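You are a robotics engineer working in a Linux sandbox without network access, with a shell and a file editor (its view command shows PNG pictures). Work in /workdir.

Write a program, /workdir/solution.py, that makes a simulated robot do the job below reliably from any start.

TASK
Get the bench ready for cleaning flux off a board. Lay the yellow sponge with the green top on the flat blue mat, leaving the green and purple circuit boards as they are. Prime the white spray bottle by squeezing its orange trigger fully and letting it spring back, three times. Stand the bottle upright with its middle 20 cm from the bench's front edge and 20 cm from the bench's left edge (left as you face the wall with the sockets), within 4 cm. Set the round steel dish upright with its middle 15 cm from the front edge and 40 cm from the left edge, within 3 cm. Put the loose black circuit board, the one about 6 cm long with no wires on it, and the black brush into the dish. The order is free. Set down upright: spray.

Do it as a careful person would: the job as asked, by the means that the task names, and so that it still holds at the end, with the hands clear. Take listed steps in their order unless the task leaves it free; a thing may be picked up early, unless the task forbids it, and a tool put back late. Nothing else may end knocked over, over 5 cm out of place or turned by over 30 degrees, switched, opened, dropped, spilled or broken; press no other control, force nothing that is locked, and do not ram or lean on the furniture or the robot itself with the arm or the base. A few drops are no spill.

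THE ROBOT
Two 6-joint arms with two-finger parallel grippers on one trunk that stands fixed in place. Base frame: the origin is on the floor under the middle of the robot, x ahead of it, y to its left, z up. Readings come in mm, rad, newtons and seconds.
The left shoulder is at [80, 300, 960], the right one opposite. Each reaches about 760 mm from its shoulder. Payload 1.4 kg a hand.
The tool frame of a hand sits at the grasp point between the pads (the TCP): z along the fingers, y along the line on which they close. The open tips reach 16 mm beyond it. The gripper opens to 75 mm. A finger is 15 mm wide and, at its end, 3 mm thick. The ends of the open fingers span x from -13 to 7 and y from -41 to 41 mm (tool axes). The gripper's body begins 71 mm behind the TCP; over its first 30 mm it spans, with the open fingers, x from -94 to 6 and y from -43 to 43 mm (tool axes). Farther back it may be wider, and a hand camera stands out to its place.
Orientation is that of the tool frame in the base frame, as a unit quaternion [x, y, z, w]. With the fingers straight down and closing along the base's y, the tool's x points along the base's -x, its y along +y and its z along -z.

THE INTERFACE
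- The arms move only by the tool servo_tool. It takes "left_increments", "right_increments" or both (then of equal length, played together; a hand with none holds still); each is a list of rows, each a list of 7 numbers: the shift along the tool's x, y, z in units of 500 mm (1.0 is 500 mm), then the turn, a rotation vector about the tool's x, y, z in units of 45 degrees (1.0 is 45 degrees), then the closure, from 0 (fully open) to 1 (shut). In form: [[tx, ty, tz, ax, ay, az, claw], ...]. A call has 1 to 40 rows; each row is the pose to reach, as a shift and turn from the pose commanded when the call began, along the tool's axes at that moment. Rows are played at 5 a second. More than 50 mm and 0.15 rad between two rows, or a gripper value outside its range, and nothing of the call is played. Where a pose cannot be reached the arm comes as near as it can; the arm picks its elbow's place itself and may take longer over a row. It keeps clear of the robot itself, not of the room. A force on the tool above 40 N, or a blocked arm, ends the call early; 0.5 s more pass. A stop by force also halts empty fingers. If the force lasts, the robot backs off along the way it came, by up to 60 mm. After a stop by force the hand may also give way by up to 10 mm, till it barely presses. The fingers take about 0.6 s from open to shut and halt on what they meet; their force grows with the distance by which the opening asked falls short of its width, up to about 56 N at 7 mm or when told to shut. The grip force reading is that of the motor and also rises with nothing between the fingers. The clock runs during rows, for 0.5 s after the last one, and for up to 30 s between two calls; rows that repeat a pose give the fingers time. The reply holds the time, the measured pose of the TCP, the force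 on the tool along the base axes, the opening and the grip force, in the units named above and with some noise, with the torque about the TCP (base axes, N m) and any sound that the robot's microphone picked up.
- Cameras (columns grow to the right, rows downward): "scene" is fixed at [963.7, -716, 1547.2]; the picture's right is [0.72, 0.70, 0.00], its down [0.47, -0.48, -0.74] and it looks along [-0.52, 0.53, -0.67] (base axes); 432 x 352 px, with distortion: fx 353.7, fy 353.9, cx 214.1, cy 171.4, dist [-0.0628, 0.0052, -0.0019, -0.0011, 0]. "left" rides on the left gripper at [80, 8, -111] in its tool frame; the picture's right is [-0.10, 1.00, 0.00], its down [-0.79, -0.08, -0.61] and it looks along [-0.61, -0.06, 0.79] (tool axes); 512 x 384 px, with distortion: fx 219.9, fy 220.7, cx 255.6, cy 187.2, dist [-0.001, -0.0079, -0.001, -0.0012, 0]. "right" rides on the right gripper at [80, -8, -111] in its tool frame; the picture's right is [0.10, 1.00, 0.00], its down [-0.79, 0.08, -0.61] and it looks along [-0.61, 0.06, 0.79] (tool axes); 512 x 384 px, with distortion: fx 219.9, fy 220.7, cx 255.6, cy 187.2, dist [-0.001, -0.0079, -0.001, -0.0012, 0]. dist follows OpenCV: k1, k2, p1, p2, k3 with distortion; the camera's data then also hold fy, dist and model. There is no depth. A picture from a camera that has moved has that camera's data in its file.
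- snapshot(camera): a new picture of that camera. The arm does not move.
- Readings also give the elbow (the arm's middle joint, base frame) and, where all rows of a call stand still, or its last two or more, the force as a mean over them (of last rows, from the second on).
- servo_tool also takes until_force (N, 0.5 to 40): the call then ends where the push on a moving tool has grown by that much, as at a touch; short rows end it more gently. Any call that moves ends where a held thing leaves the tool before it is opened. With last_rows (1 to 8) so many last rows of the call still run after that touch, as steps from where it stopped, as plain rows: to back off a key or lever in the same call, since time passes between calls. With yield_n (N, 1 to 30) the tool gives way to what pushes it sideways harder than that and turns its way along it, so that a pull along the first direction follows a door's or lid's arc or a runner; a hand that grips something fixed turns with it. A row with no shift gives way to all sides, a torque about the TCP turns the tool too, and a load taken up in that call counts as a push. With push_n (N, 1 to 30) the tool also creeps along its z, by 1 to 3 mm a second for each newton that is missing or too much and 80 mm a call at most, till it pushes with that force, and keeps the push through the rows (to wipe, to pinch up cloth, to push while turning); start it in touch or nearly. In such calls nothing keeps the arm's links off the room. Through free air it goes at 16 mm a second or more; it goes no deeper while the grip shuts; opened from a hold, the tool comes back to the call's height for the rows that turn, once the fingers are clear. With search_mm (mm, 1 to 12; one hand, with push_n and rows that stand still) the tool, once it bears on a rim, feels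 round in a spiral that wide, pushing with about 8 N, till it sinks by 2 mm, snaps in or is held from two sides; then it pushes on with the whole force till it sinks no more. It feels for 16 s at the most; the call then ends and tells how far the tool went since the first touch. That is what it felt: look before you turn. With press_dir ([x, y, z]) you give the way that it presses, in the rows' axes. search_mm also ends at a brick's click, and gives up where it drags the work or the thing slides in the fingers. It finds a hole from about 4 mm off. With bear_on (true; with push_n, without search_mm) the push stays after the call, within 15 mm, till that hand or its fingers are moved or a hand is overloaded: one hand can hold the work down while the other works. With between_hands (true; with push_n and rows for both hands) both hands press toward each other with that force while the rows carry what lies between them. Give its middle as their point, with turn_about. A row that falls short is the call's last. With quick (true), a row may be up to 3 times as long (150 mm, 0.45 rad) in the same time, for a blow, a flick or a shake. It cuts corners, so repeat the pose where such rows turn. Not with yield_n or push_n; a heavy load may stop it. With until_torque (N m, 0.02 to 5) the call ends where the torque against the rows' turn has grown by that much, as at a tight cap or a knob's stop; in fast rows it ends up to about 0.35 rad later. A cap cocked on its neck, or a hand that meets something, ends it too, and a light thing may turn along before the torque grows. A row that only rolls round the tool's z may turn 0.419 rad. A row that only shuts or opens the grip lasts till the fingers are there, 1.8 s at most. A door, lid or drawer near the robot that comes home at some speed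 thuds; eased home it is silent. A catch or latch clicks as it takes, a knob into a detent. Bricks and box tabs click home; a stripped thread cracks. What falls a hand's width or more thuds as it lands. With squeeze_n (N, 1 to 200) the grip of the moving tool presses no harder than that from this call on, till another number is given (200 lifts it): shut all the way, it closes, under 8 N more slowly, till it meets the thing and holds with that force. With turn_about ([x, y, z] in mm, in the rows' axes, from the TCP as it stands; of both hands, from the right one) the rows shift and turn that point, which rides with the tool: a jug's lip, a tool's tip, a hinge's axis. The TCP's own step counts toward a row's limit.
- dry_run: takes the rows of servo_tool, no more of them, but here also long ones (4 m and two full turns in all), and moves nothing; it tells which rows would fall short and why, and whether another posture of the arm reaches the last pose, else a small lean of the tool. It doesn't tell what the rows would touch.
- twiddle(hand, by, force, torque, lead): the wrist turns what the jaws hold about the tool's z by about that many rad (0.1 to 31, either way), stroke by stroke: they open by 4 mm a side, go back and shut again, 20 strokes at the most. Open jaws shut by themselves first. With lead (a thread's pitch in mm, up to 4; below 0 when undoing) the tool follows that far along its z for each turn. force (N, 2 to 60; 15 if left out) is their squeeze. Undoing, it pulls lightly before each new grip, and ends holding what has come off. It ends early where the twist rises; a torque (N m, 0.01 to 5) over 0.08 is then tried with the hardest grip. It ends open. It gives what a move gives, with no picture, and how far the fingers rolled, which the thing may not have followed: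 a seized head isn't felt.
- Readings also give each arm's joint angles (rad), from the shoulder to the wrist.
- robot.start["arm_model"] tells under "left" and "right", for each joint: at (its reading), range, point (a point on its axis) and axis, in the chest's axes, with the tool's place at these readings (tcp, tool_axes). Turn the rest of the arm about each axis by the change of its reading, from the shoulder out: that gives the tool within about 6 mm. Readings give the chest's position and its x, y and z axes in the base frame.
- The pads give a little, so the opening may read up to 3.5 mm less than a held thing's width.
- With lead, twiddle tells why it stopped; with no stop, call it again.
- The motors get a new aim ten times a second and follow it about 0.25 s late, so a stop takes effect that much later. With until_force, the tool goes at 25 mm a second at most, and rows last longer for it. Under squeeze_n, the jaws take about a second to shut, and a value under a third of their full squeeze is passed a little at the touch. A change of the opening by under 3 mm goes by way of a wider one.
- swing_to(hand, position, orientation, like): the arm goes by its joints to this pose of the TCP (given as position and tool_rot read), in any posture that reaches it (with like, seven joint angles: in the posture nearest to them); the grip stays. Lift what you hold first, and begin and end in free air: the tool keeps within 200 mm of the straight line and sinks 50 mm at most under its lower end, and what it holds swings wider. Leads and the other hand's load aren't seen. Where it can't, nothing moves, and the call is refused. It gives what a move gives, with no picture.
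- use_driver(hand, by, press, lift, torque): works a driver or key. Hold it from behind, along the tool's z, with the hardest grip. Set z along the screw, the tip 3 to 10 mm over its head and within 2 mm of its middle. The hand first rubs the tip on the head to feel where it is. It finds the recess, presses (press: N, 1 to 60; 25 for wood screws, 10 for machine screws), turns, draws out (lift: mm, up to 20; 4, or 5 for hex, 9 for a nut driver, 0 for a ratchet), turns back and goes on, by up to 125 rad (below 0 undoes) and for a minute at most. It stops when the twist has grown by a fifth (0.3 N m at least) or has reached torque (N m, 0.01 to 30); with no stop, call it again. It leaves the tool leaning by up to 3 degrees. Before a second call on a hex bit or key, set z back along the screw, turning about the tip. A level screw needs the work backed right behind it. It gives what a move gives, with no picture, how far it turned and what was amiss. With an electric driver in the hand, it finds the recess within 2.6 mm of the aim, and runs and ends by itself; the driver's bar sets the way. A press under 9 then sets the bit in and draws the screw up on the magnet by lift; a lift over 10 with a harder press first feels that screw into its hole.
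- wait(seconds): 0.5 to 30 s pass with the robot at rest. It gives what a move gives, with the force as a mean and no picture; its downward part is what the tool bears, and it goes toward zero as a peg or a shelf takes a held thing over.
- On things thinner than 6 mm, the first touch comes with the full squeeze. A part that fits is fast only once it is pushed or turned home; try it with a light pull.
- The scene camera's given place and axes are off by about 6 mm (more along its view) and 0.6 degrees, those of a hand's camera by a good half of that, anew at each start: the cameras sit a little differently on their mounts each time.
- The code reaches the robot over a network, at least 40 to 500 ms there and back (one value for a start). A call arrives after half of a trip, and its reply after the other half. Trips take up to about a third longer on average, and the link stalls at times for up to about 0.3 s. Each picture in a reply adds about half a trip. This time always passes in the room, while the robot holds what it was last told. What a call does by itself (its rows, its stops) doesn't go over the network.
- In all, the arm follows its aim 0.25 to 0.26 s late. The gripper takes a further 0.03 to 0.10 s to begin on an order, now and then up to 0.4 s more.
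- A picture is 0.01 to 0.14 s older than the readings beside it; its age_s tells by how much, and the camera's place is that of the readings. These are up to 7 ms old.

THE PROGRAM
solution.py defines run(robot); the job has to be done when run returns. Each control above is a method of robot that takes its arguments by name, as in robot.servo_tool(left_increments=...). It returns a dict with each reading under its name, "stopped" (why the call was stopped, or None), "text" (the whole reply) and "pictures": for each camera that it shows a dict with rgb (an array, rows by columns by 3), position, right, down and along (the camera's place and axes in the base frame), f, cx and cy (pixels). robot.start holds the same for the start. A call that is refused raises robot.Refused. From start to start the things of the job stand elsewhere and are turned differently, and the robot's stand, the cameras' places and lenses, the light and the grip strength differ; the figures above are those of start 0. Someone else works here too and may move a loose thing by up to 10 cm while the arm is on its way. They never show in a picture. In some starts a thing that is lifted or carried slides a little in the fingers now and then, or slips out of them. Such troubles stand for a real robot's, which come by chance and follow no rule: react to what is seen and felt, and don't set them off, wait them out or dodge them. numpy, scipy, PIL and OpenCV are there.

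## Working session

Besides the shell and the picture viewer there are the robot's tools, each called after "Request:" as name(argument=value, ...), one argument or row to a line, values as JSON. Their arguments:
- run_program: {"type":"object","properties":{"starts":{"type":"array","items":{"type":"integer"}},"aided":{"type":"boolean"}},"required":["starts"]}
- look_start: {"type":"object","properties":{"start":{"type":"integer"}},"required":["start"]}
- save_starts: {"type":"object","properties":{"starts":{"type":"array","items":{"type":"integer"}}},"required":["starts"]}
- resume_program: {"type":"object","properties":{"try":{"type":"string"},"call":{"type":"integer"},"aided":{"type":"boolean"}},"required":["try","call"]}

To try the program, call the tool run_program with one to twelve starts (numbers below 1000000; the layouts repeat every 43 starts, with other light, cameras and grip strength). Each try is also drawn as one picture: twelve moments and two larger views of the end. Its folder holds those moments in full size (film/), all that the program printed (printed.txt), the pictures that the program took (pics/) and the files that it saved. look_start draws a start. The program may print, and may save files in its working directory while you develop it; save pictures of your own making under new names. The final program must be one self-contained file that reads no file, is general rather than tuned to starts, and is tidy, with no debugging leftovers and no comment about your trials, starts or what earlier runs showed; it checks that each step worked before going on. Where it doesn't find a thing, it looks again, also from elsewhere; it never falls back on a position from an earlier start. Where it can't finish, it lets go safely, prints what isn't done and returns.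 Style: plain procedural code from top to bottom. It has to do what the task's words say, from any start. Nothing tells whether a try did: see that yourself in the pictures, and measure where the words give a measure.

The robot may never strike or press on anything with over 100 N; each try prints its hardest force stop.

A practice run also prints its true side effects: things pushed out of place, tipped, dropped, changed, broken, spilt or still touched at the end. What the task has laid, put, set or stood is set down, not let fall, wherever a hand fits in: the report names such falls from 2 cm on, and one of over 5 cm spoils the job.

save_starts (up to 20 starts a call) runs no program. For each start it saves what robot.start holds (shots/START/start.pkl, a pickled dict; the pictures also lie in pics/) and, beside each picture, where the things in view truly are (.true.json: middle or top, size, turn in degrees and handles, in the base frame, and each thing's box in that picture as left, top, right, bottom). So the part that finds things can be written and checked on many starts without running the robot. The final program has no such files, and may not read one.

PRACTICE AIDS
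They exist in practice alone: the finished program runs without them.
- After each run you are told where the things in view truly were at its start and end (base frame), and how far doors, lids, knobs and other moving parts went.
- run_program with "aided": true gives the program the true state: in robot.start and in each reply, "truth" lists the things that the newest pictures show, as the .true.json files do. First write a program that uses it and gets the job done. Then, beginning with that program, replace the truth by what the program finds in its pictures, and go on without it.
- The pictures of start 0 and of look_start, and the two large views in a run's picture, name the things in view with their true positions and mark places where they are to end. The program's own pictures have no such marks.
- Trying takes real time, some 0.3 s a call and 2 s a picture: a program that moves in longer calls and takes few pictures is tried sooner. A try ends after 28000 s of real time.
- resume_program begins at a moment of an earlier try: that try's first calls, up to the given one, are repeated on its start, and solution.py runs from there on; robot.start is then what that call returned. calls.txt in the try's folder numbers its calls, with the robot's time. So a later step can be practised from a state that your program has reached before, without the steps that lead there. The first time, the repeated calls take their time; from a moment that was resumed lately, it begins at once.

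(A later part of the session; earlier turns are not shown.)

```bash
cd /workdir; cat src/30_pic* src/40_bench*
```

```text
# ---------------------------------------------------------------- pictures


def camera_axes(picture):
    u, _, v = np.linalg.svd(np.array([picture["right"], picture["down"], picture["along"]], float).T)
    return u @ v


def make_view(name, picture):
    """A picture with its lens and its camera's given place; a hand's camera is placed in the tool frame."""
    view = {"name": name, "rgb": picture["rgb"].astype(np.float32), "dist": np.array(picture.get("dist", np.zeros(5)), float),
            "K": np.array([[picture["f"], 0, picture["cx"]], [0, picture.get("fy", picture["f"]), picture["cy"]], [0, 0, 1]])}
    place, axes = np.array(picture["position"], float), camera_axes(picture)
    if name in SIDE:
        if name not in S["mount"]:
            p, R, _ = chain(name, joints(name))
            S["mount"][name] = R.T @ (place - p), R.T @ axes
        R = axes @ S["mount"][name][1].T
        view["q"] = angles(name, place - R @ S["mount"][name][0], R)[0]
        place, axes = S["mount"][name]
    view["given"] = place, axes
    view["place"], view["axes"] = camera_pose(view)
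    view["covered"] = robot_in(view)
    return view


def robot_in(view):
    """Which pixels show the robot's own arms and hands."""
    covered = np.zeros(view["rgb"].shape[:2], np.uint8)
    for hand in SIDE:
        p, R, arm = true_chain(hand, view["q"] if hand == view["name"] else joints(hand))
        balls = hand_balls(S["reply"][hand + "_grip_width"])
        points, radii = np.vstack([p + balls[:, :3] @ R.T, arm]), np.r_[balls[:, 3] + 4, np.full(len(arm), 40)]
        if hand == view["name"]:
            inward = np.array([0, (OPEN - S["reply"][hand + "_grip_width"]) / 2, 0])
            for outline, offset in zip(HAND_OUTLINE, (inward, -inward, 0)):
                cv2.fillPoly(covered, [np.round(project(view, p + (outline + offset) @ R.T)).astype(np.int32)], 1)
            covered = grown(covered, 13).astype(np.uint8)
            continue
        depths = (points - view["place"]) @ view["axes"][:, 2]
        for pixel, radius, depth in zip(np.round(project(view, points)).astype(int), radii, depths):
            if depth > radius:
                cv2.circle(covered, tuple(pixel.tolist()), int(view["K"][0, 0] * radius / depth) + 1, 1, -1)
    return covered > 0


def look(name):
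    return make_view(name, S["robot"].snapshot(camera=name)["pictures"][name])


def camera_pose(view, error=None):
    place, axes = view["given"]
    if view["name"] == "scene":
        error = S["scene"] if error is None else error
        return place + axes @ error[3:], axes @ spin(error[:3])
    error = S["arm"][view["name"]] if error is None else error
    p, R, _ = true_chain(view["name"], view["q"], error)
    return p + R @ (place + error[15:18]), R @ axes @ spin(error[12:15])


def project(view, points):
    """Pixels of points in space; what lies behind the camera comes out far outside the picture."""
    X = (np.asarray(points, float) - view["place"]) @ view["axes"]
    depth = np.maximum(X[..., 2], 1e-3)
    x, y = X[..., 0] / depth, X[..., 1] / depth
    k1, k2, p1, p2, k3 = view["dist"]
    r2 = np.minimum(x * x + y * y, 2.5)
    gain = 1 + k1 * r2 + k2 * r2 ** 2 + k3 * r2 ** 3
    tame = x * x + y * y < 2.5
    u = x * gain + tame * (2 * p1 * x * y + p2 * (r2 + 2 * x * x))
    v = y * gain + tame * (p1 * (r2 + 2 * y * y) + 2 * p2 * x * y)
    K = view["K"]
    return np.clip(np.stack([K[0, 0] * u + K[0, 2], K[1, 1] * v + K[1, 2]], -1), -9999, 9999)


def rays(view, pixels):
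    """Lines of sight of pixels, in the camera's axes, with depth 1."""
    flat = cv2.undistortPoints(np.asarray(pixels, float).reshape(-1, 1, 2), view["K"], view["dist"]).reshape(-1, 2)
    return np.c_[flat, np.ones(len(flat))]


def on_level(view, pixels, z):
    d = rays(view, pixels) @ view["axes"].T
    return view["place"] + d * ((z - view["place"][2]) / np.minimum(d[:, 2], -1e-3))[:, None]


def sample(image, pixels):
    at = [pixels[..., 1], pixels[..., 0]]
    if image.ndim == 2:
        return map_coordinates(image, at, order=1, mode="nearest")
    return np.stack([map_coordinates(image[..., k], at, order=1, mode="nearest") for k in range(3)], -1)


def in_sight(view, pixels):
    """Which pixels lie in the picture and are not covered."""
    rows, columns = view["rgb"].shape[:2]
    u, v = np.round(pixels[..., 0]).astype(int), np.round(pixels[..., 1]).astype(int)
    inside = (u >= 1) & (u < columns - 1) & (v >= 1) & (v < rows - 1)
    return inside & ~view["covered"][np.clip(v, 0, rows - 1), np.clip(u, 0, columns - 1)]


def top_view(view, z, low, high, step):
    """The picture laid on a level plane: colours, which of them are seen, and each one's place. Rows run along x."""
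    x, y = np.meshgrid(np.arange(low[0], high[0], step), np.arange(low[1], high[1], step), indexing="ij")
    places = np.stack([x, y, np.full(x.shape, z)], -1)
    pixels = project(view, places)
    return sample(view["rgb"], pixels), in_sight(view, pixels), places


def blobs(mask, least):
    """The connected parts of a mask, the largest first."""
    _, labels, stats, _ = cv2.connectedComponentsWithStats(mask.astype(np.uint8))
    order = 1 + np.argsort(-stats[1:, 4])
    return [labels == k for k in order if stats[k, 4] >= least]


def opened(mask, size):
    return cv2.morphologyEx(mask.astype(np.uint8), cv2.MORPH_OPEN, np.ones((size, size), np.uint8)) > 0


def grown(mask, size):
    return cv2.dilate(mask.astype(np.uint8), np.ones((size, size), np.uint8)) > 0


def box_of(points):
    """Middle and direction (x, y, yaw) of the smallest rectangle round points, and its length and width."""
    (x, y), (a, b), angle = cv2.minAreaRect(np.ascontiguousarray(points[:, :2], np.float32))
    yaw = np.radians(angle) + (np.pi / 2 if b > a else 0)
    return np.array([x, y, wrap(yaw, np.pi)]), max(a, b), min(a, b)


def corners(pose, size, z):
    signs = np.array([[1, 1], [-1, 1], [-1, -1], [1, -1]])
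    return np.c_[pose[:2] + (signs * size / 2) @ turn(2, pose[2])[:2, :2].T, np.full(4, z)]


def edge_points(view, image, a, b, inner, reach, count=12):
    """Pixels near the line from a to b where the image brightens most sharply on the way out from the inner point."""
    line = np.linspace(a, b, count + 2)[1:-1]
    along = (b - a) / np.linalg.norm(b - a)
    outward = np.cross(along, UP) * np.sign(np.cross(along, UP) @ (a - inner))
    middle = project(view, line)
    tangent = project(view, line + along) - middle
    normal = tangent[:, ::-1] * [1, -1] / (np.linalg.norm(tangent, axis=1)[:, None] + 1e-9)
    normal *= np.sign((normal * (project(view, line + outward) - middle)).sum(1))[:, None]
    steps = np.arange(-reach - 1.5, reach + 1.6, 0.25)
    across = middle[:, None] + steps[:, None] * normal[:, None]
    slope = 4 * np.gradient(sample(image, across), axis=1)
    found = []
    for k in np.flatnonzero(in_sight(view, across).all(1)):
        j = slope[k].argmax()
        if 6 <= j < len(steps) - 6 and slope[k, j] > 6:
            weight = np.maximum(slope[k, j - 5:j + 6] - 0.4 * slope[k, j], 0)
            found.append(weight @ across[k, j - 5:j + 6] / weight.sum())
    return np.reshape(found, (-1, 2))


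def hue_of(rgb):
    """Hue (degrees), saturation and brightness."""
    hsv = cv2.cvtColor(np.ascontiguousarray(rgb, np.float32), cv2.COLOR_RGB2HSV)
    return hsv[..., 0], hsv[..., 1], hsv[..., 2]


def mat_blue(rgb):
    hue, saturation, value = hue_of(rgb)
    return (hue > 180) & (hue < 228) & (saturation > 0.16) & (value > 45)


# ---------------------------------------------------------------- the bench, the mat and the arms' errors


def find_mat(view):
    """The mat's middle and direction, or None."""
    rgb, seen, places = top_view(view, MAT_TOP, (250, -600), (1000, 600), 2.0)
    for blob in blobs(opened(mat_blue(rgb) & seen, 5), 3000):
        pose, length, width = box_of(places[blob])
        if abs(length - MAT_SIZE[0]) < 25 and abs(width - MAT_SIZE[1]) < 25:
            return pose
    return None


def rim_strength(view, places, outward):
    """How much places look like the bench's dark rim, and which of them are seen."""
    gray = np.log(view["rgb"].mean(2) + 10)
    inside, on, beyond = [sample(gray, project(view, places + k * outward)) for k in (-7, 0, 7)]
    sharp = np.abs(inside + beyond - 2 * on) + 0.5 * np.abs(inside - beyond)
    seen = in_sight(view, project(view, places))
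    return np.minimum(sharp * (inside > on), 0.35) * seen, seen


def find_front(view, mat):
    """A point on the bench's front edge, just left of the mat, and the direction toward the bench's back; or None."""
    best, found = 0.1, None
    for yaw in np.radians(np.arange(-12, 12.1, 0.5)):
        back, left = heading(yaw), heading(yaw + np.pi / 2)
        starts = np.r_[mat[:2], BENCH] + 150 * left - np.arange(100, mat[0] - 200, 2.0)[:, None] * back
        strength, seen = rim_strength(view, starts[:, None] - np.linspace(0, 750, 90)[:, None] * left, -back)
        score = strength.sum(1) / np.maximum(seen.sum(1), 45)
        if score.max() > best:
            best, found = score.max(), np.r_[starts[score.argmax(), :2], yaw]
    return found


def find_corner(views):
    """Where the front edge ends and a second edge runs back from it, in all views together; or None."""
    back, left = heading(S["bench"][2]), heading(S["bench"][2] + np.pi / 2)
    starts = on_bench(0, 100) + np.arange(0, 700, 2.0)[:, None] * left
    front = np.sum([rim_strength(view, starts, -back) for view in views], 0)
    front = front[0] / np.maximum(front[1], 1)
    side = np.sum([rim_strength(view, starts[:, None] + np.linspace(5, 400, 60)[:, None] * back, left) for view in views], (0, 3))
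    side = side[0] / np.maximum(side[1], 60)
    score = [side[k] * (front[k - 30:k].mean() - front[k:k + 30].mean()) for k in range(30, len(starts) - 30)]
    return np.r_[starts[30 + np.argmax(score), :2], S["bench"][2]] if max(score) > 0.005 else None


def on_bench(from_front, from_left, bench=None):
    bench = S["bench"] if bench is None else bench
    return np.r_[bench[:2], BENCH] + from_front * heading(bench[2]) + from_left * heading(bench[2] - np.pi / 2)


def guide_lines(mat, bench, eye):
    """The mat's four edges as they stand out against the bench from the eye, and the bench's front and left edge."""
    a = corners(mat, MAT_SIZE, MAT_TOP)
    lines = np.stack([a, np.roll(a, -1, 0)], 1)
    middles = lines.mean(1)
    lines[((middles - a.mean(0)) * (eye - middles))[:, :2].sum(1) > 0, :, 2] = BENCH + 1
    ends = [on_bench(0, 1000, bench), on_bench(0, 0, bench), on_bench(450, 0, bench)]
    return np.concatenate([lines, [ends[:2], ends[1:]]])


def trace_guides(view, reach):
    """For each guide line, the lines of sight to points on it."""
    smooth = cv2.GaussianBlur(view["rgb"], (0, 0), 0.6)
    lines = guide_lines(S["mat"], S["bench"], view["place"])
    inner = np.r_[S["mat"][:2], BENCH]
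    found = [edge_points(view, smooth[..., 0], a, b, inner, reach) for a, b in lines[:4]]
    found += [edge_points(view, -smooth.mean(2), a, b, inner, reach, 24) for a, b in lines[4:]]
    return [rays(view, pixels) if len(pixels) >= 3 else np.zeros((0, 3)) for pixels in found]


def find_fingertips(views):
    """Lines of sight to the two open fingertips, which stay dark in all pictures of a hand's camera."""
    bright = np.sort([view["rgb"].mean(2) for view in views], 0)[-2:].mean(0)
    rows, columns = bright.shape
    band = bright[int(0.36 * rows):int(0.55 * rows), int(0.3 * columns):int(0.7 * columns)]
    level = 0.55 * np.percentile(band, 8) + 0.45 * np.percentile(band, 60)
    place, axes = views[0]["given"]
    own = dict(views[0], place=place, axes=axes)
    tips = []
    for u, v in np.round(project(own, FINGERTIPS)).astype(int):
        patch = cv2.resize(bright[v - 12:v + 12, u - 12:u + 12], None, fx=4, fy=4, interpolation=cv2.INTER_LINEAR)
        dark = blobs(patch < level, 100)
        if not dark:
            tips.append([u, v])
            continue
        row, column = np.nonzero(dark[0])
        tips.append([u - 12.375 + column[row < row.min() + 8].mean() / 4, v - 12.5 + row.min() / 4])
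    return rays(own, tips)


def adjust(views, tips, misfit):
    """Finds the errors of arms and cameras and the places of mat and bench that fit all views best."""
    start = np.concatenate([S["arm"]["left"], S["arm"]["right"], S["scene"], S["mat"], S["bench"]])
    mean = np.concatenate([ARM_MEAN, ARM_MEAN, np.zeros(6), S["mat"], S["bench"]])
    spread = np.concatenate([ARM_SPREAD, ARM_SPREAD, [0.007] * 3 + [3, 3, 6], [30, 30, 0.1] * 2])
    part = {"left": slice(0, 18), "right": slice(18, 36), "scene": slice(36, 42)}
    known = {}

    def residuals(scaled):
        x = mean + scaled * spread
        out = []
        for k, view in enumerate(views):
            error = x[part[view["name"]]]
            key = (k, error.tobytes(), x[42:].tobytes())
            if key not in known:
                off = misfit(view, *camera_pose(view, error), x[42:45], x[45:48])
                known[key] = off / (1 + off ** 2) ** 0.3
            out.append(known[key])
        for hand, sight in tips.items():
            error, (place, axes) = x[part[hand]], S["mount"][hand]
            X = (FINGERTIPS - place - error[15:18]) @ axes @ spin(error[12:15])
            out.append(500 * (X / X[:, 2:] - sight)[:, :2].ravel())
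        return np.concatenate(out + [scaled])

    x = mean + spread * least_squares(residuals, (start - mean) / spread, ftol=1e-4, max_nfev=20).x
    S["arm"], S["scene"], S["mat"], S["bench"] = {"left": x[:18], "right": x[18:36]}, x[36:42], x[42:45], x[45:48]
    for view in views:
        view["place"], view["axes"] = camera_pose(view)


def guide_misfit(view, place, axes, mat, bench):
    """How far (pixels) the traced points lie from their guide lines."""
    lines = guide_lines(mat, bench, view["place"])
    normals = np.cross(lines[:, 0] - place, lines[:, 1] - place) @ axes
    normals *= view["K"][0, 0] / np.hypot(normals[:, 0], normals[:, 1])[:, None]
    return np.concatenate([sights @ normal for sights, normal in zip(view["guides"], normals)])


def patch_misfit(view, place, axes, mat, bench):
    """How far (in steps of 4 pixels) the outline of the blue patch lies from that of the mat."""
    X = (corners(mat, MAT_SIZE, MAT_TOP) - place) @ axes
    ways = turn(2, np.arange(4) * np.pi / 4)[:, :2, 0].T
    wanted, found = X[:, :2] / X[:, 2:] @ ways, view["patch"][:, :2] @ ways
    return np.r_[wanted.max(0) - found.max(0), wanted.min(0) - found.min(0)] * view["K"][0, 0] / 4


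def calibrate(scene, views):
    """Fits the errors of arms and cameras to views of the mat and the bench's edges. Tells whether that worked."""
    tips = {hand: find_fingertips([view for view in views if view["name"] == hand]) for hand in SIDE}
    mat, whole = corners(S["mat"], MAT_SIZE, MAT_TOP), [scene]
    scene["patch"] = rays(scene, project(scene, mat))  # the mat's place is so far the one that this camera gave
    for view in views:
        view["place"], view["axes"] = camera_pose(view)
        outline = project(view, mat)
        near = cv2.fillPoly(np.zeros(view["rgb"].shape[:2], np.uint8), [np.round(outline).astype(np.int32)], 1) > 0
        parts = [blob for blob in blobs(opened(mat_blue(view["rgb"]), 3), near.sum() / 3) if (blob & near).any()]
        if parts and in_sight(view, outline).all():
            view["patch"] = rays(view, np.argwhere(parts[0])[:, ::-1])
            whole.append(view)
    views = [scene] + views
    adjust(whole, tips, patch_misfit)
    for reach, edges in ((8, 5), (4, 5), (3, 6)):
        if edges == 6:
            corner = find_corner(views)
            if corner is None:
                return False
            S["bench"] = corner
        for view in views:
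            view["place"], view["axes"] = camera_pose(view)
            view["guides"] = trace_guides(view, min(reach, 4) if view is scene else reach)[:edges]
        adjust(views, tips, guide_misfit)
    for hand in SIDE:
        off = np.concatenate([guide_misfit(v, v["place"], v["axes"], S["mat"], S["bench"]) for v in views if v["name"] == hand])
        report("calibration", hand, len(off), np.median(np.abs(off)).round(2), np.percentile(np.abs(off), 90).round(2))  # debug
        if len(off) < 120 or np.median(np.abs(off)) > 0.8:
            return False
    return True


def survey_poses(hand, blank, seed):
    """Joint angles, far apart from each other, from which the hand's camera sees the whole mat or the bench's front."""
    rng = np.random.default_rng(seed)
    mat = corners(S["mat"], MAT_SIZE + 10, MAT_TOP)
    front = np.array([on_bench(0, k) for k in ((-230, -100, 30) if hand == "left" else (400, 550, 700))])
    pools = [[], []]
    for _ in range(6000):
        p = rng.uniform([230, foot(hand)[1] - 330, 870], [680, foot(hand)[1] + 200 + 130 * (hand == "right"), 1050])
        R = aim(rng.uniform(-1.2, 1.2), rng.uniform(-0.1, 1.1), rng.uniform(-1.3, 1.3))
        q, room = solve(hand, p, R)
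        if room < 10 or R[2, 2] > -0.4 or cramped(q):
            continue
        view = dict(blank, q=q)
        view["place"], view["axes"] = camera_pose(view)
        for pool, marks in zip(pools, (mat, front)):
            X = (marks - view["place"]) @ view["axes"]
            u, v = X[:, 0] / np.maximum(X[:, 2], 1), X[:, 1] / np.maximum(X[:, 2], 1)
            framed = (X[:, 2] > 50) & (X[:, 2] < 600) & (np.abs(u) < 1.0) & (v > -0.72) & (v < -0.2 + 0.7 * np.maximum(np.abs(u) - 0.3, 0))
            if framed.all() and len(pool) < 60 and clearance(hand, q) > 45 and not hidden(view["place"], marks):
                pool.append(q)
    chosen = []
    for pool, count in zip(pools, (5, 3)):
        for _ in range(min(count, len(pool))):
            chosen.append(max(pool, key=lambda q: min([np.abs(q - other).sum() for other in chosen], default=q[1])))
    return sorted(chosen, key=lambda q: q[5])


def hidden(eye, marks):
    """Whether the bottle stands between the eye and any of the marks."""
    if "bottle" not in S["things"]:
        return False
    way = np.linspace(eye, np.vstack([marks, marks.mean(0)]), 40).reshape(-1, 3)
    return ((np.linalg.norm(way[:, :2] - S["things"]["bottle"][:2], axis=1) < 60) & (way[:, 2] < BENCH + 235)).any()


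def survey(seed):
    """Both hands look at the mat and the bench's edges, and the errors of arms and cameras are fitted to that."""
    views = []
    for hand in SIDE:
        own = [look(hand)]
        for q in survey_poses(hand, own[0], seed):
            if travel(hand, q):
                own.append(look(hand))
        park(hand)
        views += own
    return calibrate(look("scene"), views)
```

```bash
cd /workdir; cat src/50_things*
```

```text
# ---------------------------------------------------------------- finding things


def prism(outline, width):
    """A convex part from its side outline (along, height) and its width."""
    return np.array([(x, side * width / 2, BENCH + z) for x, z in outline for side in (-1, 1)], float)


def block(x0, x1, width, z0, z1):
    return prism([(x0, z0), (x1, z0), (x1, z1), (x0, z1)], width)


def drum(radius, z0, z1):
    return np.vstack([radius * heading(np.arange(12) * np.pi / 6) + (BENCH + z) * UP for z in (z0, z1)])


# Each thing as convex parts, with whether each shows the thing's colour (0.5: it may); then its length, width and height from above.
MODELS = {
    "bottle": ([(drum(16, 163, 183), 1), (drum(10.5, 183, 196), 1), (block(45, 58, 16, 209, 225), 1),
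                (prism([(33, 202), (40, 203), (47, 178), (40, 177)], 13), 1), (prism([(40, 177), (47, 178), (45, 157), (39, 157)], 13), 1),
                (prism([(-33, 212), (-26, 222), (5, 224), (5, 196), (-18, 194)], 22), 0),
                (prism([(5, 224), (44, 226), (44, 208), (5, 196)], 22), 0),
                (prism([(-38, 184), (-33, 212), (-18, 194)], 20), 0), (drum(13, 138, 163), 0)], 36, 36, 173),
    "sponge": ([(block(-47, 47, 54, 25, 32), 1), (block(-42, 42, 64, 25, 32), 1)], 94, 64, 30),
    "board": ([(block(-26, 26, 28, 8.5, 11), 1), (block(-26, 26, 28, -4, 8), 0.5)], 52, 29, 9),
    "brush": ([(prism([(-68, 0), (-68, 5), (66, 21), (67, 16)], 10), 1), (prism([(37, 0), (68, 2), (66, 21), (35, 17)], 11), 1)], 136, 14, 10),
    "green": ([(block(-35, 35, 46, 4, 7), 1)], 70, 46, 6),
    "purple": ([(block(-22, 22, 32, 4, 6), 1)], 44, 32, 6)}
SURE = {"bottle": 0.62, "sponge": 0.8, "board": 0.6, "brush": 0.62, "green": 0.7, "purple": 0.6, "dish": 0.4}
RIM, RIM_TOP, FLOOR, FLOOR_TOP = 74.3, BENCH + 42, 65.5, BENCH + 10
HULLS = {"bottle": [drum(42, 0, 95), np.vstack([drum(42, 80, 95), drum(17, 140, 195)]), block(-40, 60, 24, 182, 226)], "dish": [drum(77, 0, 43)],
         "sponge": [block(-48, 48, 66, 0, 34)], "brush": [block(-70, 70, 14, 0, 20)], "board": [block(-27, 27, 30, 0, 13)],
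         "green": [block(-37, 37, 50, 4, 8)], "purple": [block(-24, 24, 36, 4, 7)]}
# What may hide a thing, or be taken for it.
HIDDEN_BY = {"bottle": [], "purple": ["bottle"], "green": ["bottle"], "sponge": ["bottle", "green"], "dish": ["bottle"],
             "brush": ["bottle", "sponge", "dish"], "board": ["bottle", "green", "purple", "sponge", "dish", "brush"]}


def ramp(values, low, high):
    return np.clip((values - low) / (high - low), 0, 1)


def colours_of(name, view):
    """How much each pixel shows the colour of a thing, from 0 to 1; for a hand's camera, as it may look in various lights."""
    rgb, close = view["rgb"], view["name"] != "scene"
    hue, saturation, value = hue_of(rgb)
    pale = rgb[(saturation < 0.35) & (value > 60) & (value < 240)]
    hue, saturation, value = hue_of(rgb * (pale.mean() / pale.mean(0)) if len(pale) > 500 else rgb)
    if name in IN_DISH:
        size = 2 * int(view["K"][0, 0] * (35 / 160 if close else 35 / 800)) + 1
        around = cv2.morphologyEx(cv2.blur(value, (3, 3)), cv2.MORPH_CLOSE, np.ones((size, size), np.uint8))
        levels = [(0.25, 0.18), (0.35, 0.26), (0.5, 0.38), (0.66, 0.52)] if close else [(0.55, 0.33)]
        return [ramp(value / (around + 1), *level) * ramp(saturation * value, 45, 25) for level in levels]
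    middle, spread, least = {"bottle": (31, 13, 0.4), "sponge": (130, 35, 0.15), "green": (135, 35, 0.15), "purple": (270, 35, 0.15)}[name]
    plain = ramp(np.abs(hue - middle), spread + 6, spread) * ramp(saturation, least, 1.7 * least) * ramp(value, 10, 22)
    if name == "bottle" and close:
        glaring = ramp(rgb[..., 0], 235, 248) * ramp(np.abs(hue - 42), 28, 22) * ramp(saturation, 0.15, 0.3)
        return [plain, np.maximum(plain, glaring)]
    return [plain]


def filled(image, size):
    """The image with its gaps up to this size closed."""
    padded = np.pad(image.astype(np.float32), size)
    return cv2.morphologyEx(padded, cv2.MORPH_CLOSE, cv2.getStructuringElement(cv2.MORPH_ELLIPSE, (size, size)))[size:-size, size:-size]


def speckled(view, pose):
    """How much a board's top shows bright parts among dark ones, from 0 to 1."""
    x, y = grid(np.linspace(-21, 21, 29), np.linspace(-9, 9, 13))
    gray = np.log(sample(view["rgb"], project(view, placed(np.c_[x, y, 0 * x + BENCH + 11], pose))).mean(-1) + 10)
    return ramp(np.percentile(gray, 90) - np.percentile(gray, 15), 0.2, 0.7)


def placed(points, pose, lift=0.0):
    return points @ turn(2, pose[2]).T + [pose[0], pose[1], lift]


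def without(view, names):
    """The view with these things marked as hiding what lies behind them."""
    covered = view["covered"].astype(np.uint8)
    for name in names:
        for hull in HULLS[name] if name in S["things"] else []:
            pixels = project(view, placed(hull, S["things"][name], IN_DISH[name] if in_dish(name) else 0.0))
            if np.abs(pixels).max() < 3000:
                cv2.fillConvexPoly(covered, cv2.convexHull(np.round(pixels).astype(np.int32)), 1)
    return dict(view, covered=covered > 0)


def matcher(name, view, colour, near):
    """A function that tells how well the thing covers its colour in the picture (0 to 1), at a pose close to this one.

    A fourth number in the pose lifts the thing.
    """
    parts = MODELS[name][0]
    lift = MAT_TOP - BENCH if name in ("sponge", "board", "brush") and on_mat(near) else 0.0
    around = placed(np.vstack([part for part, _ in parts]), near, lift)
    around = project(view, np.vstack([around + 16 * way for way in heading(np.arange(8) * np.pi / 4)]
                                     + [placed(drum(60, 157, 225), near)] * (name == "bottle")))
    corner, step = around.min(0), np.sqrt(np.prod(np.ptp(around, axis=0))) / 130 + 1e-3
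    columns, rows = np.clip(np.ptp(around, axis=0) / step, 8, 500).astype(int)
    pixels = corner + step * np.stack(np.meshgrid(np.arange(columns), np.arange(rows)), -1)
    window = cv2.fillConvexPoly(np.zeros((rows, columns), np.uint8), cv2.convexHull(((around - corner) / step).astype(np.int32)), 1)
    seen = window * in_sight(view, pixels)
    shown = sample(colour, pixels) * seen
    if name == "board":
        shown = filled(shown, 31) * seen
    blur = max(0.7 / step, 1.0)

    def match(pose):
        canvas = np.zeros((rows, columns), np.uint8)
        solids = [(placed(part, pose, lift + pose[3:].sum()), shade) for part, shade in parts]
        for points, shade in sorted(solids, key=lambda solid: -np.linalg.norm(solid[0].mean(0) - view["place"])):
            hull = cv2.convexHull(np.round(16 * (project(view, points) - corner) / step).clip(-30000, 30000).astype(np.int32))
            cv2.fillConvexPoly(canvas, hull, int(2 * shade), cv2.LINE_8, 4)
        drawn = cv2.GaussianBlur((canvas == 2).astype(np.float32), (0, 0), blur)
        whole, drawn, counted = (drawn ** 2).sum(), drawn * seen * (canvas != 1), shown * (canvas != 1)
        return 2 * (drawn * counted).sum() / (max((drawn ** 2).sum(), 0.7 * whole) + (counted ** 2).sum() + 1)

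    return match


def rim_matcher(view):
    """As matcher, for the dish: how sharply its rim and the edge of its floor stand out."""
    gray = cv2.GaussianBlur(np.log(view["rgb"].mean(2) + 15), (0, 0), 0.7)
    slope = np.stack([cv2.Sobel(gray, cv2.CV_32F, 1, 0) / 8, cv2.Sobel(gray, cv2.CV_32F, 0, 1) / 8])
    slope /= np.hypot(*slope) + 0.04
    turned = [cv2.GaussianBlur(image, (0, 0), 0.7) for image in (slope[0] ** 2 - slope[1] ** 2, 2 * slope[0] * slope[1])]
    ring = heading(np.arange(60) * np.pi / 30)

    def match(pose):
        total = 0.0
        for radius, z, weight in ((RIM, RIM_TOP, 0.65), (FLOOR, FLOOR_TOP, 0.35)):
            pixels = project(view, pose[..., None, :] * [1, 1, 0] + radius * ring + z * UP)
            tangent = np.roll(pixels, 1, -2) - np.roll(pixels, -1, -2)
            angle = 2 * np.arctan2(tangent[..., 1], tangent[..., 0])
            seen = in_sight(view, pixels)
            across = -np.cos(angle) * sample(turned[0], pixels) - np.sin(angle) * sample(turned[1], pixels)
            total += weight * (np.sign(across) * np.sqrt(np.abs(across)) * seen).sum(-1) / np.maximum(seen.sum(-1), 40)
        return total

    return match


def polish(match, pose, reach):
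    """The pose near this one that matches best, and its match."""
    simplex = np.vstack([pose, pose + reach * np.diag([1, 1, 0.03, 1][:len(pose)])])
    options = {"initial_simplex": simplex, "xatol": 0.1, "fatol": 1e-3, "maxfev": 40 * len(pose)}
    best = minimize(lambda x: -match(x), pose, method="Nelder-Mead", options=options)
    return best.x, -best.fun


def on_mat(pose, margin=0.0):
    return "mat" in S and (np.abs((pose[:2] - S["mat"][:2]) @ turn(2, S["mat"][2])[:2, :2]) < MAT_SIZE / 2 - margin).all()


def work_area(places):
    """Which places lie on the free part of the bench."""
    if "bench" not in S:
        return np.ones(places.shape[:-1], bool)
    back, left = np.moveaxis((places[..., :2] - S["bench"][:2]) @ turn(2, S["bench"][2])[:2, :2], -1, 0)
    return (back > 10) & (back < 430) & ((left < -12) | (not S["calibrated"]))


def peaks(score, count, spacing):
    found = []
    for _ in range(count):
        row, column = np.unravel_index(score.argmax(), score.shape)
        found.append((row, column))
        score = score.copy()
        score[max(row - spacing, 0):row + spacing, max(column - spacing, 0):column + spacing] = -1
    return found


def guesses(name, view, colour, low, high):
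    """Rough poses at which a patch of the thing's colour and size lies."""
    _, length, width, height = MODELS[name]
    flat, seen, places = top_view(dict(view, rgb=colour), BENCH + height, np.subtract(low, 90), np.add(high, 90), 3.0)
    flat = filled(flat * seen, 9 if name == "board" else 1)
    offsets = np.stack(np.meshgrid(*[np.arange(-81, 82, 3.0)] * 2, indexing="ij"), -1)
    yaws = np.arange(1 if name == "bottle" else 18) * np.pi / 18
    scores = []
    for yaw in yaws:
        out = (np.abs(offsets @ turn(2, yaw)[:2, :2]) - [length / 2, width / 2]).max(-1)
        inner, outer = (out < 0).astype(np.float32), (out < 12).astype(np.float32)
        scores.append(2 * cv2.filter2D(flat, -1, inner) / (inner.sum() + cv2.filter2D(flat, -1, outer)))
    best = np.max(scores, 0) * work_area(places) * ((places[..., :2] >= low) & (places[..., :2] <= high)).all(-1)
    return [np.r_[places[at][:2], yaws[np.argmax(scores, 0)[at]]] for at in peaks(best, 6, 10) if best[at] > max(0.25, 0.7 * best.max())]


def prepared(name, view):
    """Pairs of the view without what hides the thing or looks like it, and the thing's colour in it."""
    covered = view["covered"]
    if name in IN_DISH and view["name"] != "scene":  # the bench's rim is as dark as they are
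        pixels = np.stack(np.meshgrid(*[np.arange(size) for size in covered.shape[::-1]]), -1)
        covered = covered | ((on_level(view, pixels, BENCH)[:, :2] - S["bench"][:2]) @ heading(S["bench"][2])[:2] < 5).reshape(covered.shape)
    return [(without(dict(view, covered=covered & (colour < 0.5 if name == "bottle" else True)), HIDDEN_BY[name]), colour)
            for colour in colours_of(name, view)]


def locate(name, view, near=None, within=130.0):
    """The poses (x, y, yaw) at which one picture shows a thing, each with how well it matches, the best first."""
    low, high = ((250, -750), (850, 600)) if near is None else (near[:2] - within, near[:2] + within)
    found = []
    if name == "dish":
        match = rim_matcher(without(view, HIDDEN_BY[name]))
        poses = np.stack(np.meshgrid(np.arange(low[0], high[0], 3.0), np.arange(low[1], high[1], 3.0), [0.0], indexing="ij"), -1)[:, :, 0]
        score = np.array([match(row) for row in poses]) * work_area(poses)
        found = [polish(match, poses[at], 2.0) for at in peaks(score, 4, 3)]
    for view, colour in prepared(name, view) if name != "dish" else []:
        for guess in guesses(name, view, colour, low, high) + [near] * (near is not None and name in MOVABLE):
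            match = matcher(name, view, colour, guess)
            turns = {"bottle": np.arange(8) * np.pi / 4, "brush": [0, np.pi]}.get(name, [0])
            tries = sorted([guess + [0, 0, angle] for angle in turns], key=match)[-3:]
            pose = max([polish(match, pose, 6.0) for pose in tries], key=lambda entry: entry[1])[0]
            pose, score = polish(matcher(name, view, colour, pose), pose, 2.0)
            found.append((pose, score * (speckled(view, pose) if name == "board" else 1.0)))
    return sorted([entry for entry in found if entry[1] > SURE[name]], key=lambda entry: -entry[1])


def fit_bottle(views, pose, across):
    """The bottle's pose from several views at once, and its match in the last, which alone sets its place across the hand."""
    start = np.r_[pose, 0]
    matches = [max([matcher("bottle", *pair, pose) for pair in prepared("bottle", view)], key=lambda match: polish(match, start, 6.0)[1])
               for view in views]

    def together(x):
        return np.mean([match(x) for match in matches]) - np.sum(((x - start) / [70, 70, 3, 50]) ** 2)

    fitted = polish(together, polish(together, start, 6.0)[0], 3.0)[0]
    best = max([fitted + step * np.r_[across, 0] for step in np.arange(-12, 12.1, 0.5)], key=matches[-1])
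    return best[:3], matches[-1](best)


def refit_bottle(view, pose):
    """The bottle's pose from one view between the fingers, and its match."""
    start, fits = np.r_[pose, 0], []
    for pair in prepared("bottle", view):
        match = matcher("bottle", *pair, pose)
        fits.append(polish(lambda x: match(x) - np.sum(((x - start) / [70, 70, 3, 15]) ** 2), start, 5.0))
    fitted, score = max(fits, key=lambda fit: fit[1])
    return fitted[:3], score


def locate_in_dish(name, view):
    """The best pose for the board (a patch of fine detail) or the brush (a dark bar) in the dish, and its match."""
    middle = S["things"]["dish"][:2]
    rgb, seen, _ = top_view(view, BENCH + IN_DISH[name] + 9, middle - 90, middle + 90, 1.0)
    gray = np.log(rgb.mean(2) + 10).astype(np.float32)
    x, y, yaw = grid(np.arange(-48, 49, 3.0), np.arange(-48, 49, 3.0), np.arange(36) * np.pi / 36)
    poses = np.c_[x, y, yaw][np.hypot(x, y) < (48 if name == "board" else 25)]

    def under(image, along, across):
        points = np.c_[along, across] @ np.swapaxes(turn(2, poses[:, 2])[:, :2, :2], 1, 2) + poses[:, None, :2] + 90
        return sample(image * seen, points[..., ::-1])

    if name == "board":
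        detail = ramp(np.sqrt(np.abs(cv2.cornerMinEigenVal(gray, 5))), 0.015, 0.05)
        score = under(detail, *grid(np.linspace(-24, 24, 9), np.linspace(-13, 13, 6))).mean(1)
    else:
        along = np.linspace(-48, 48, 25)
        one, bar, other = [under(gray, along, 0 * along + across) for across in (-10, 0, 10)]
        score = (ramp(np.minimum(one, other) - bar, 0.08, 0.3) * (bar > 0)).mean(1) - np.hypot(*poses.T[:2]) / 500
    return poses[score.argmax()] + np.r_[middle, 0], score.max()
```

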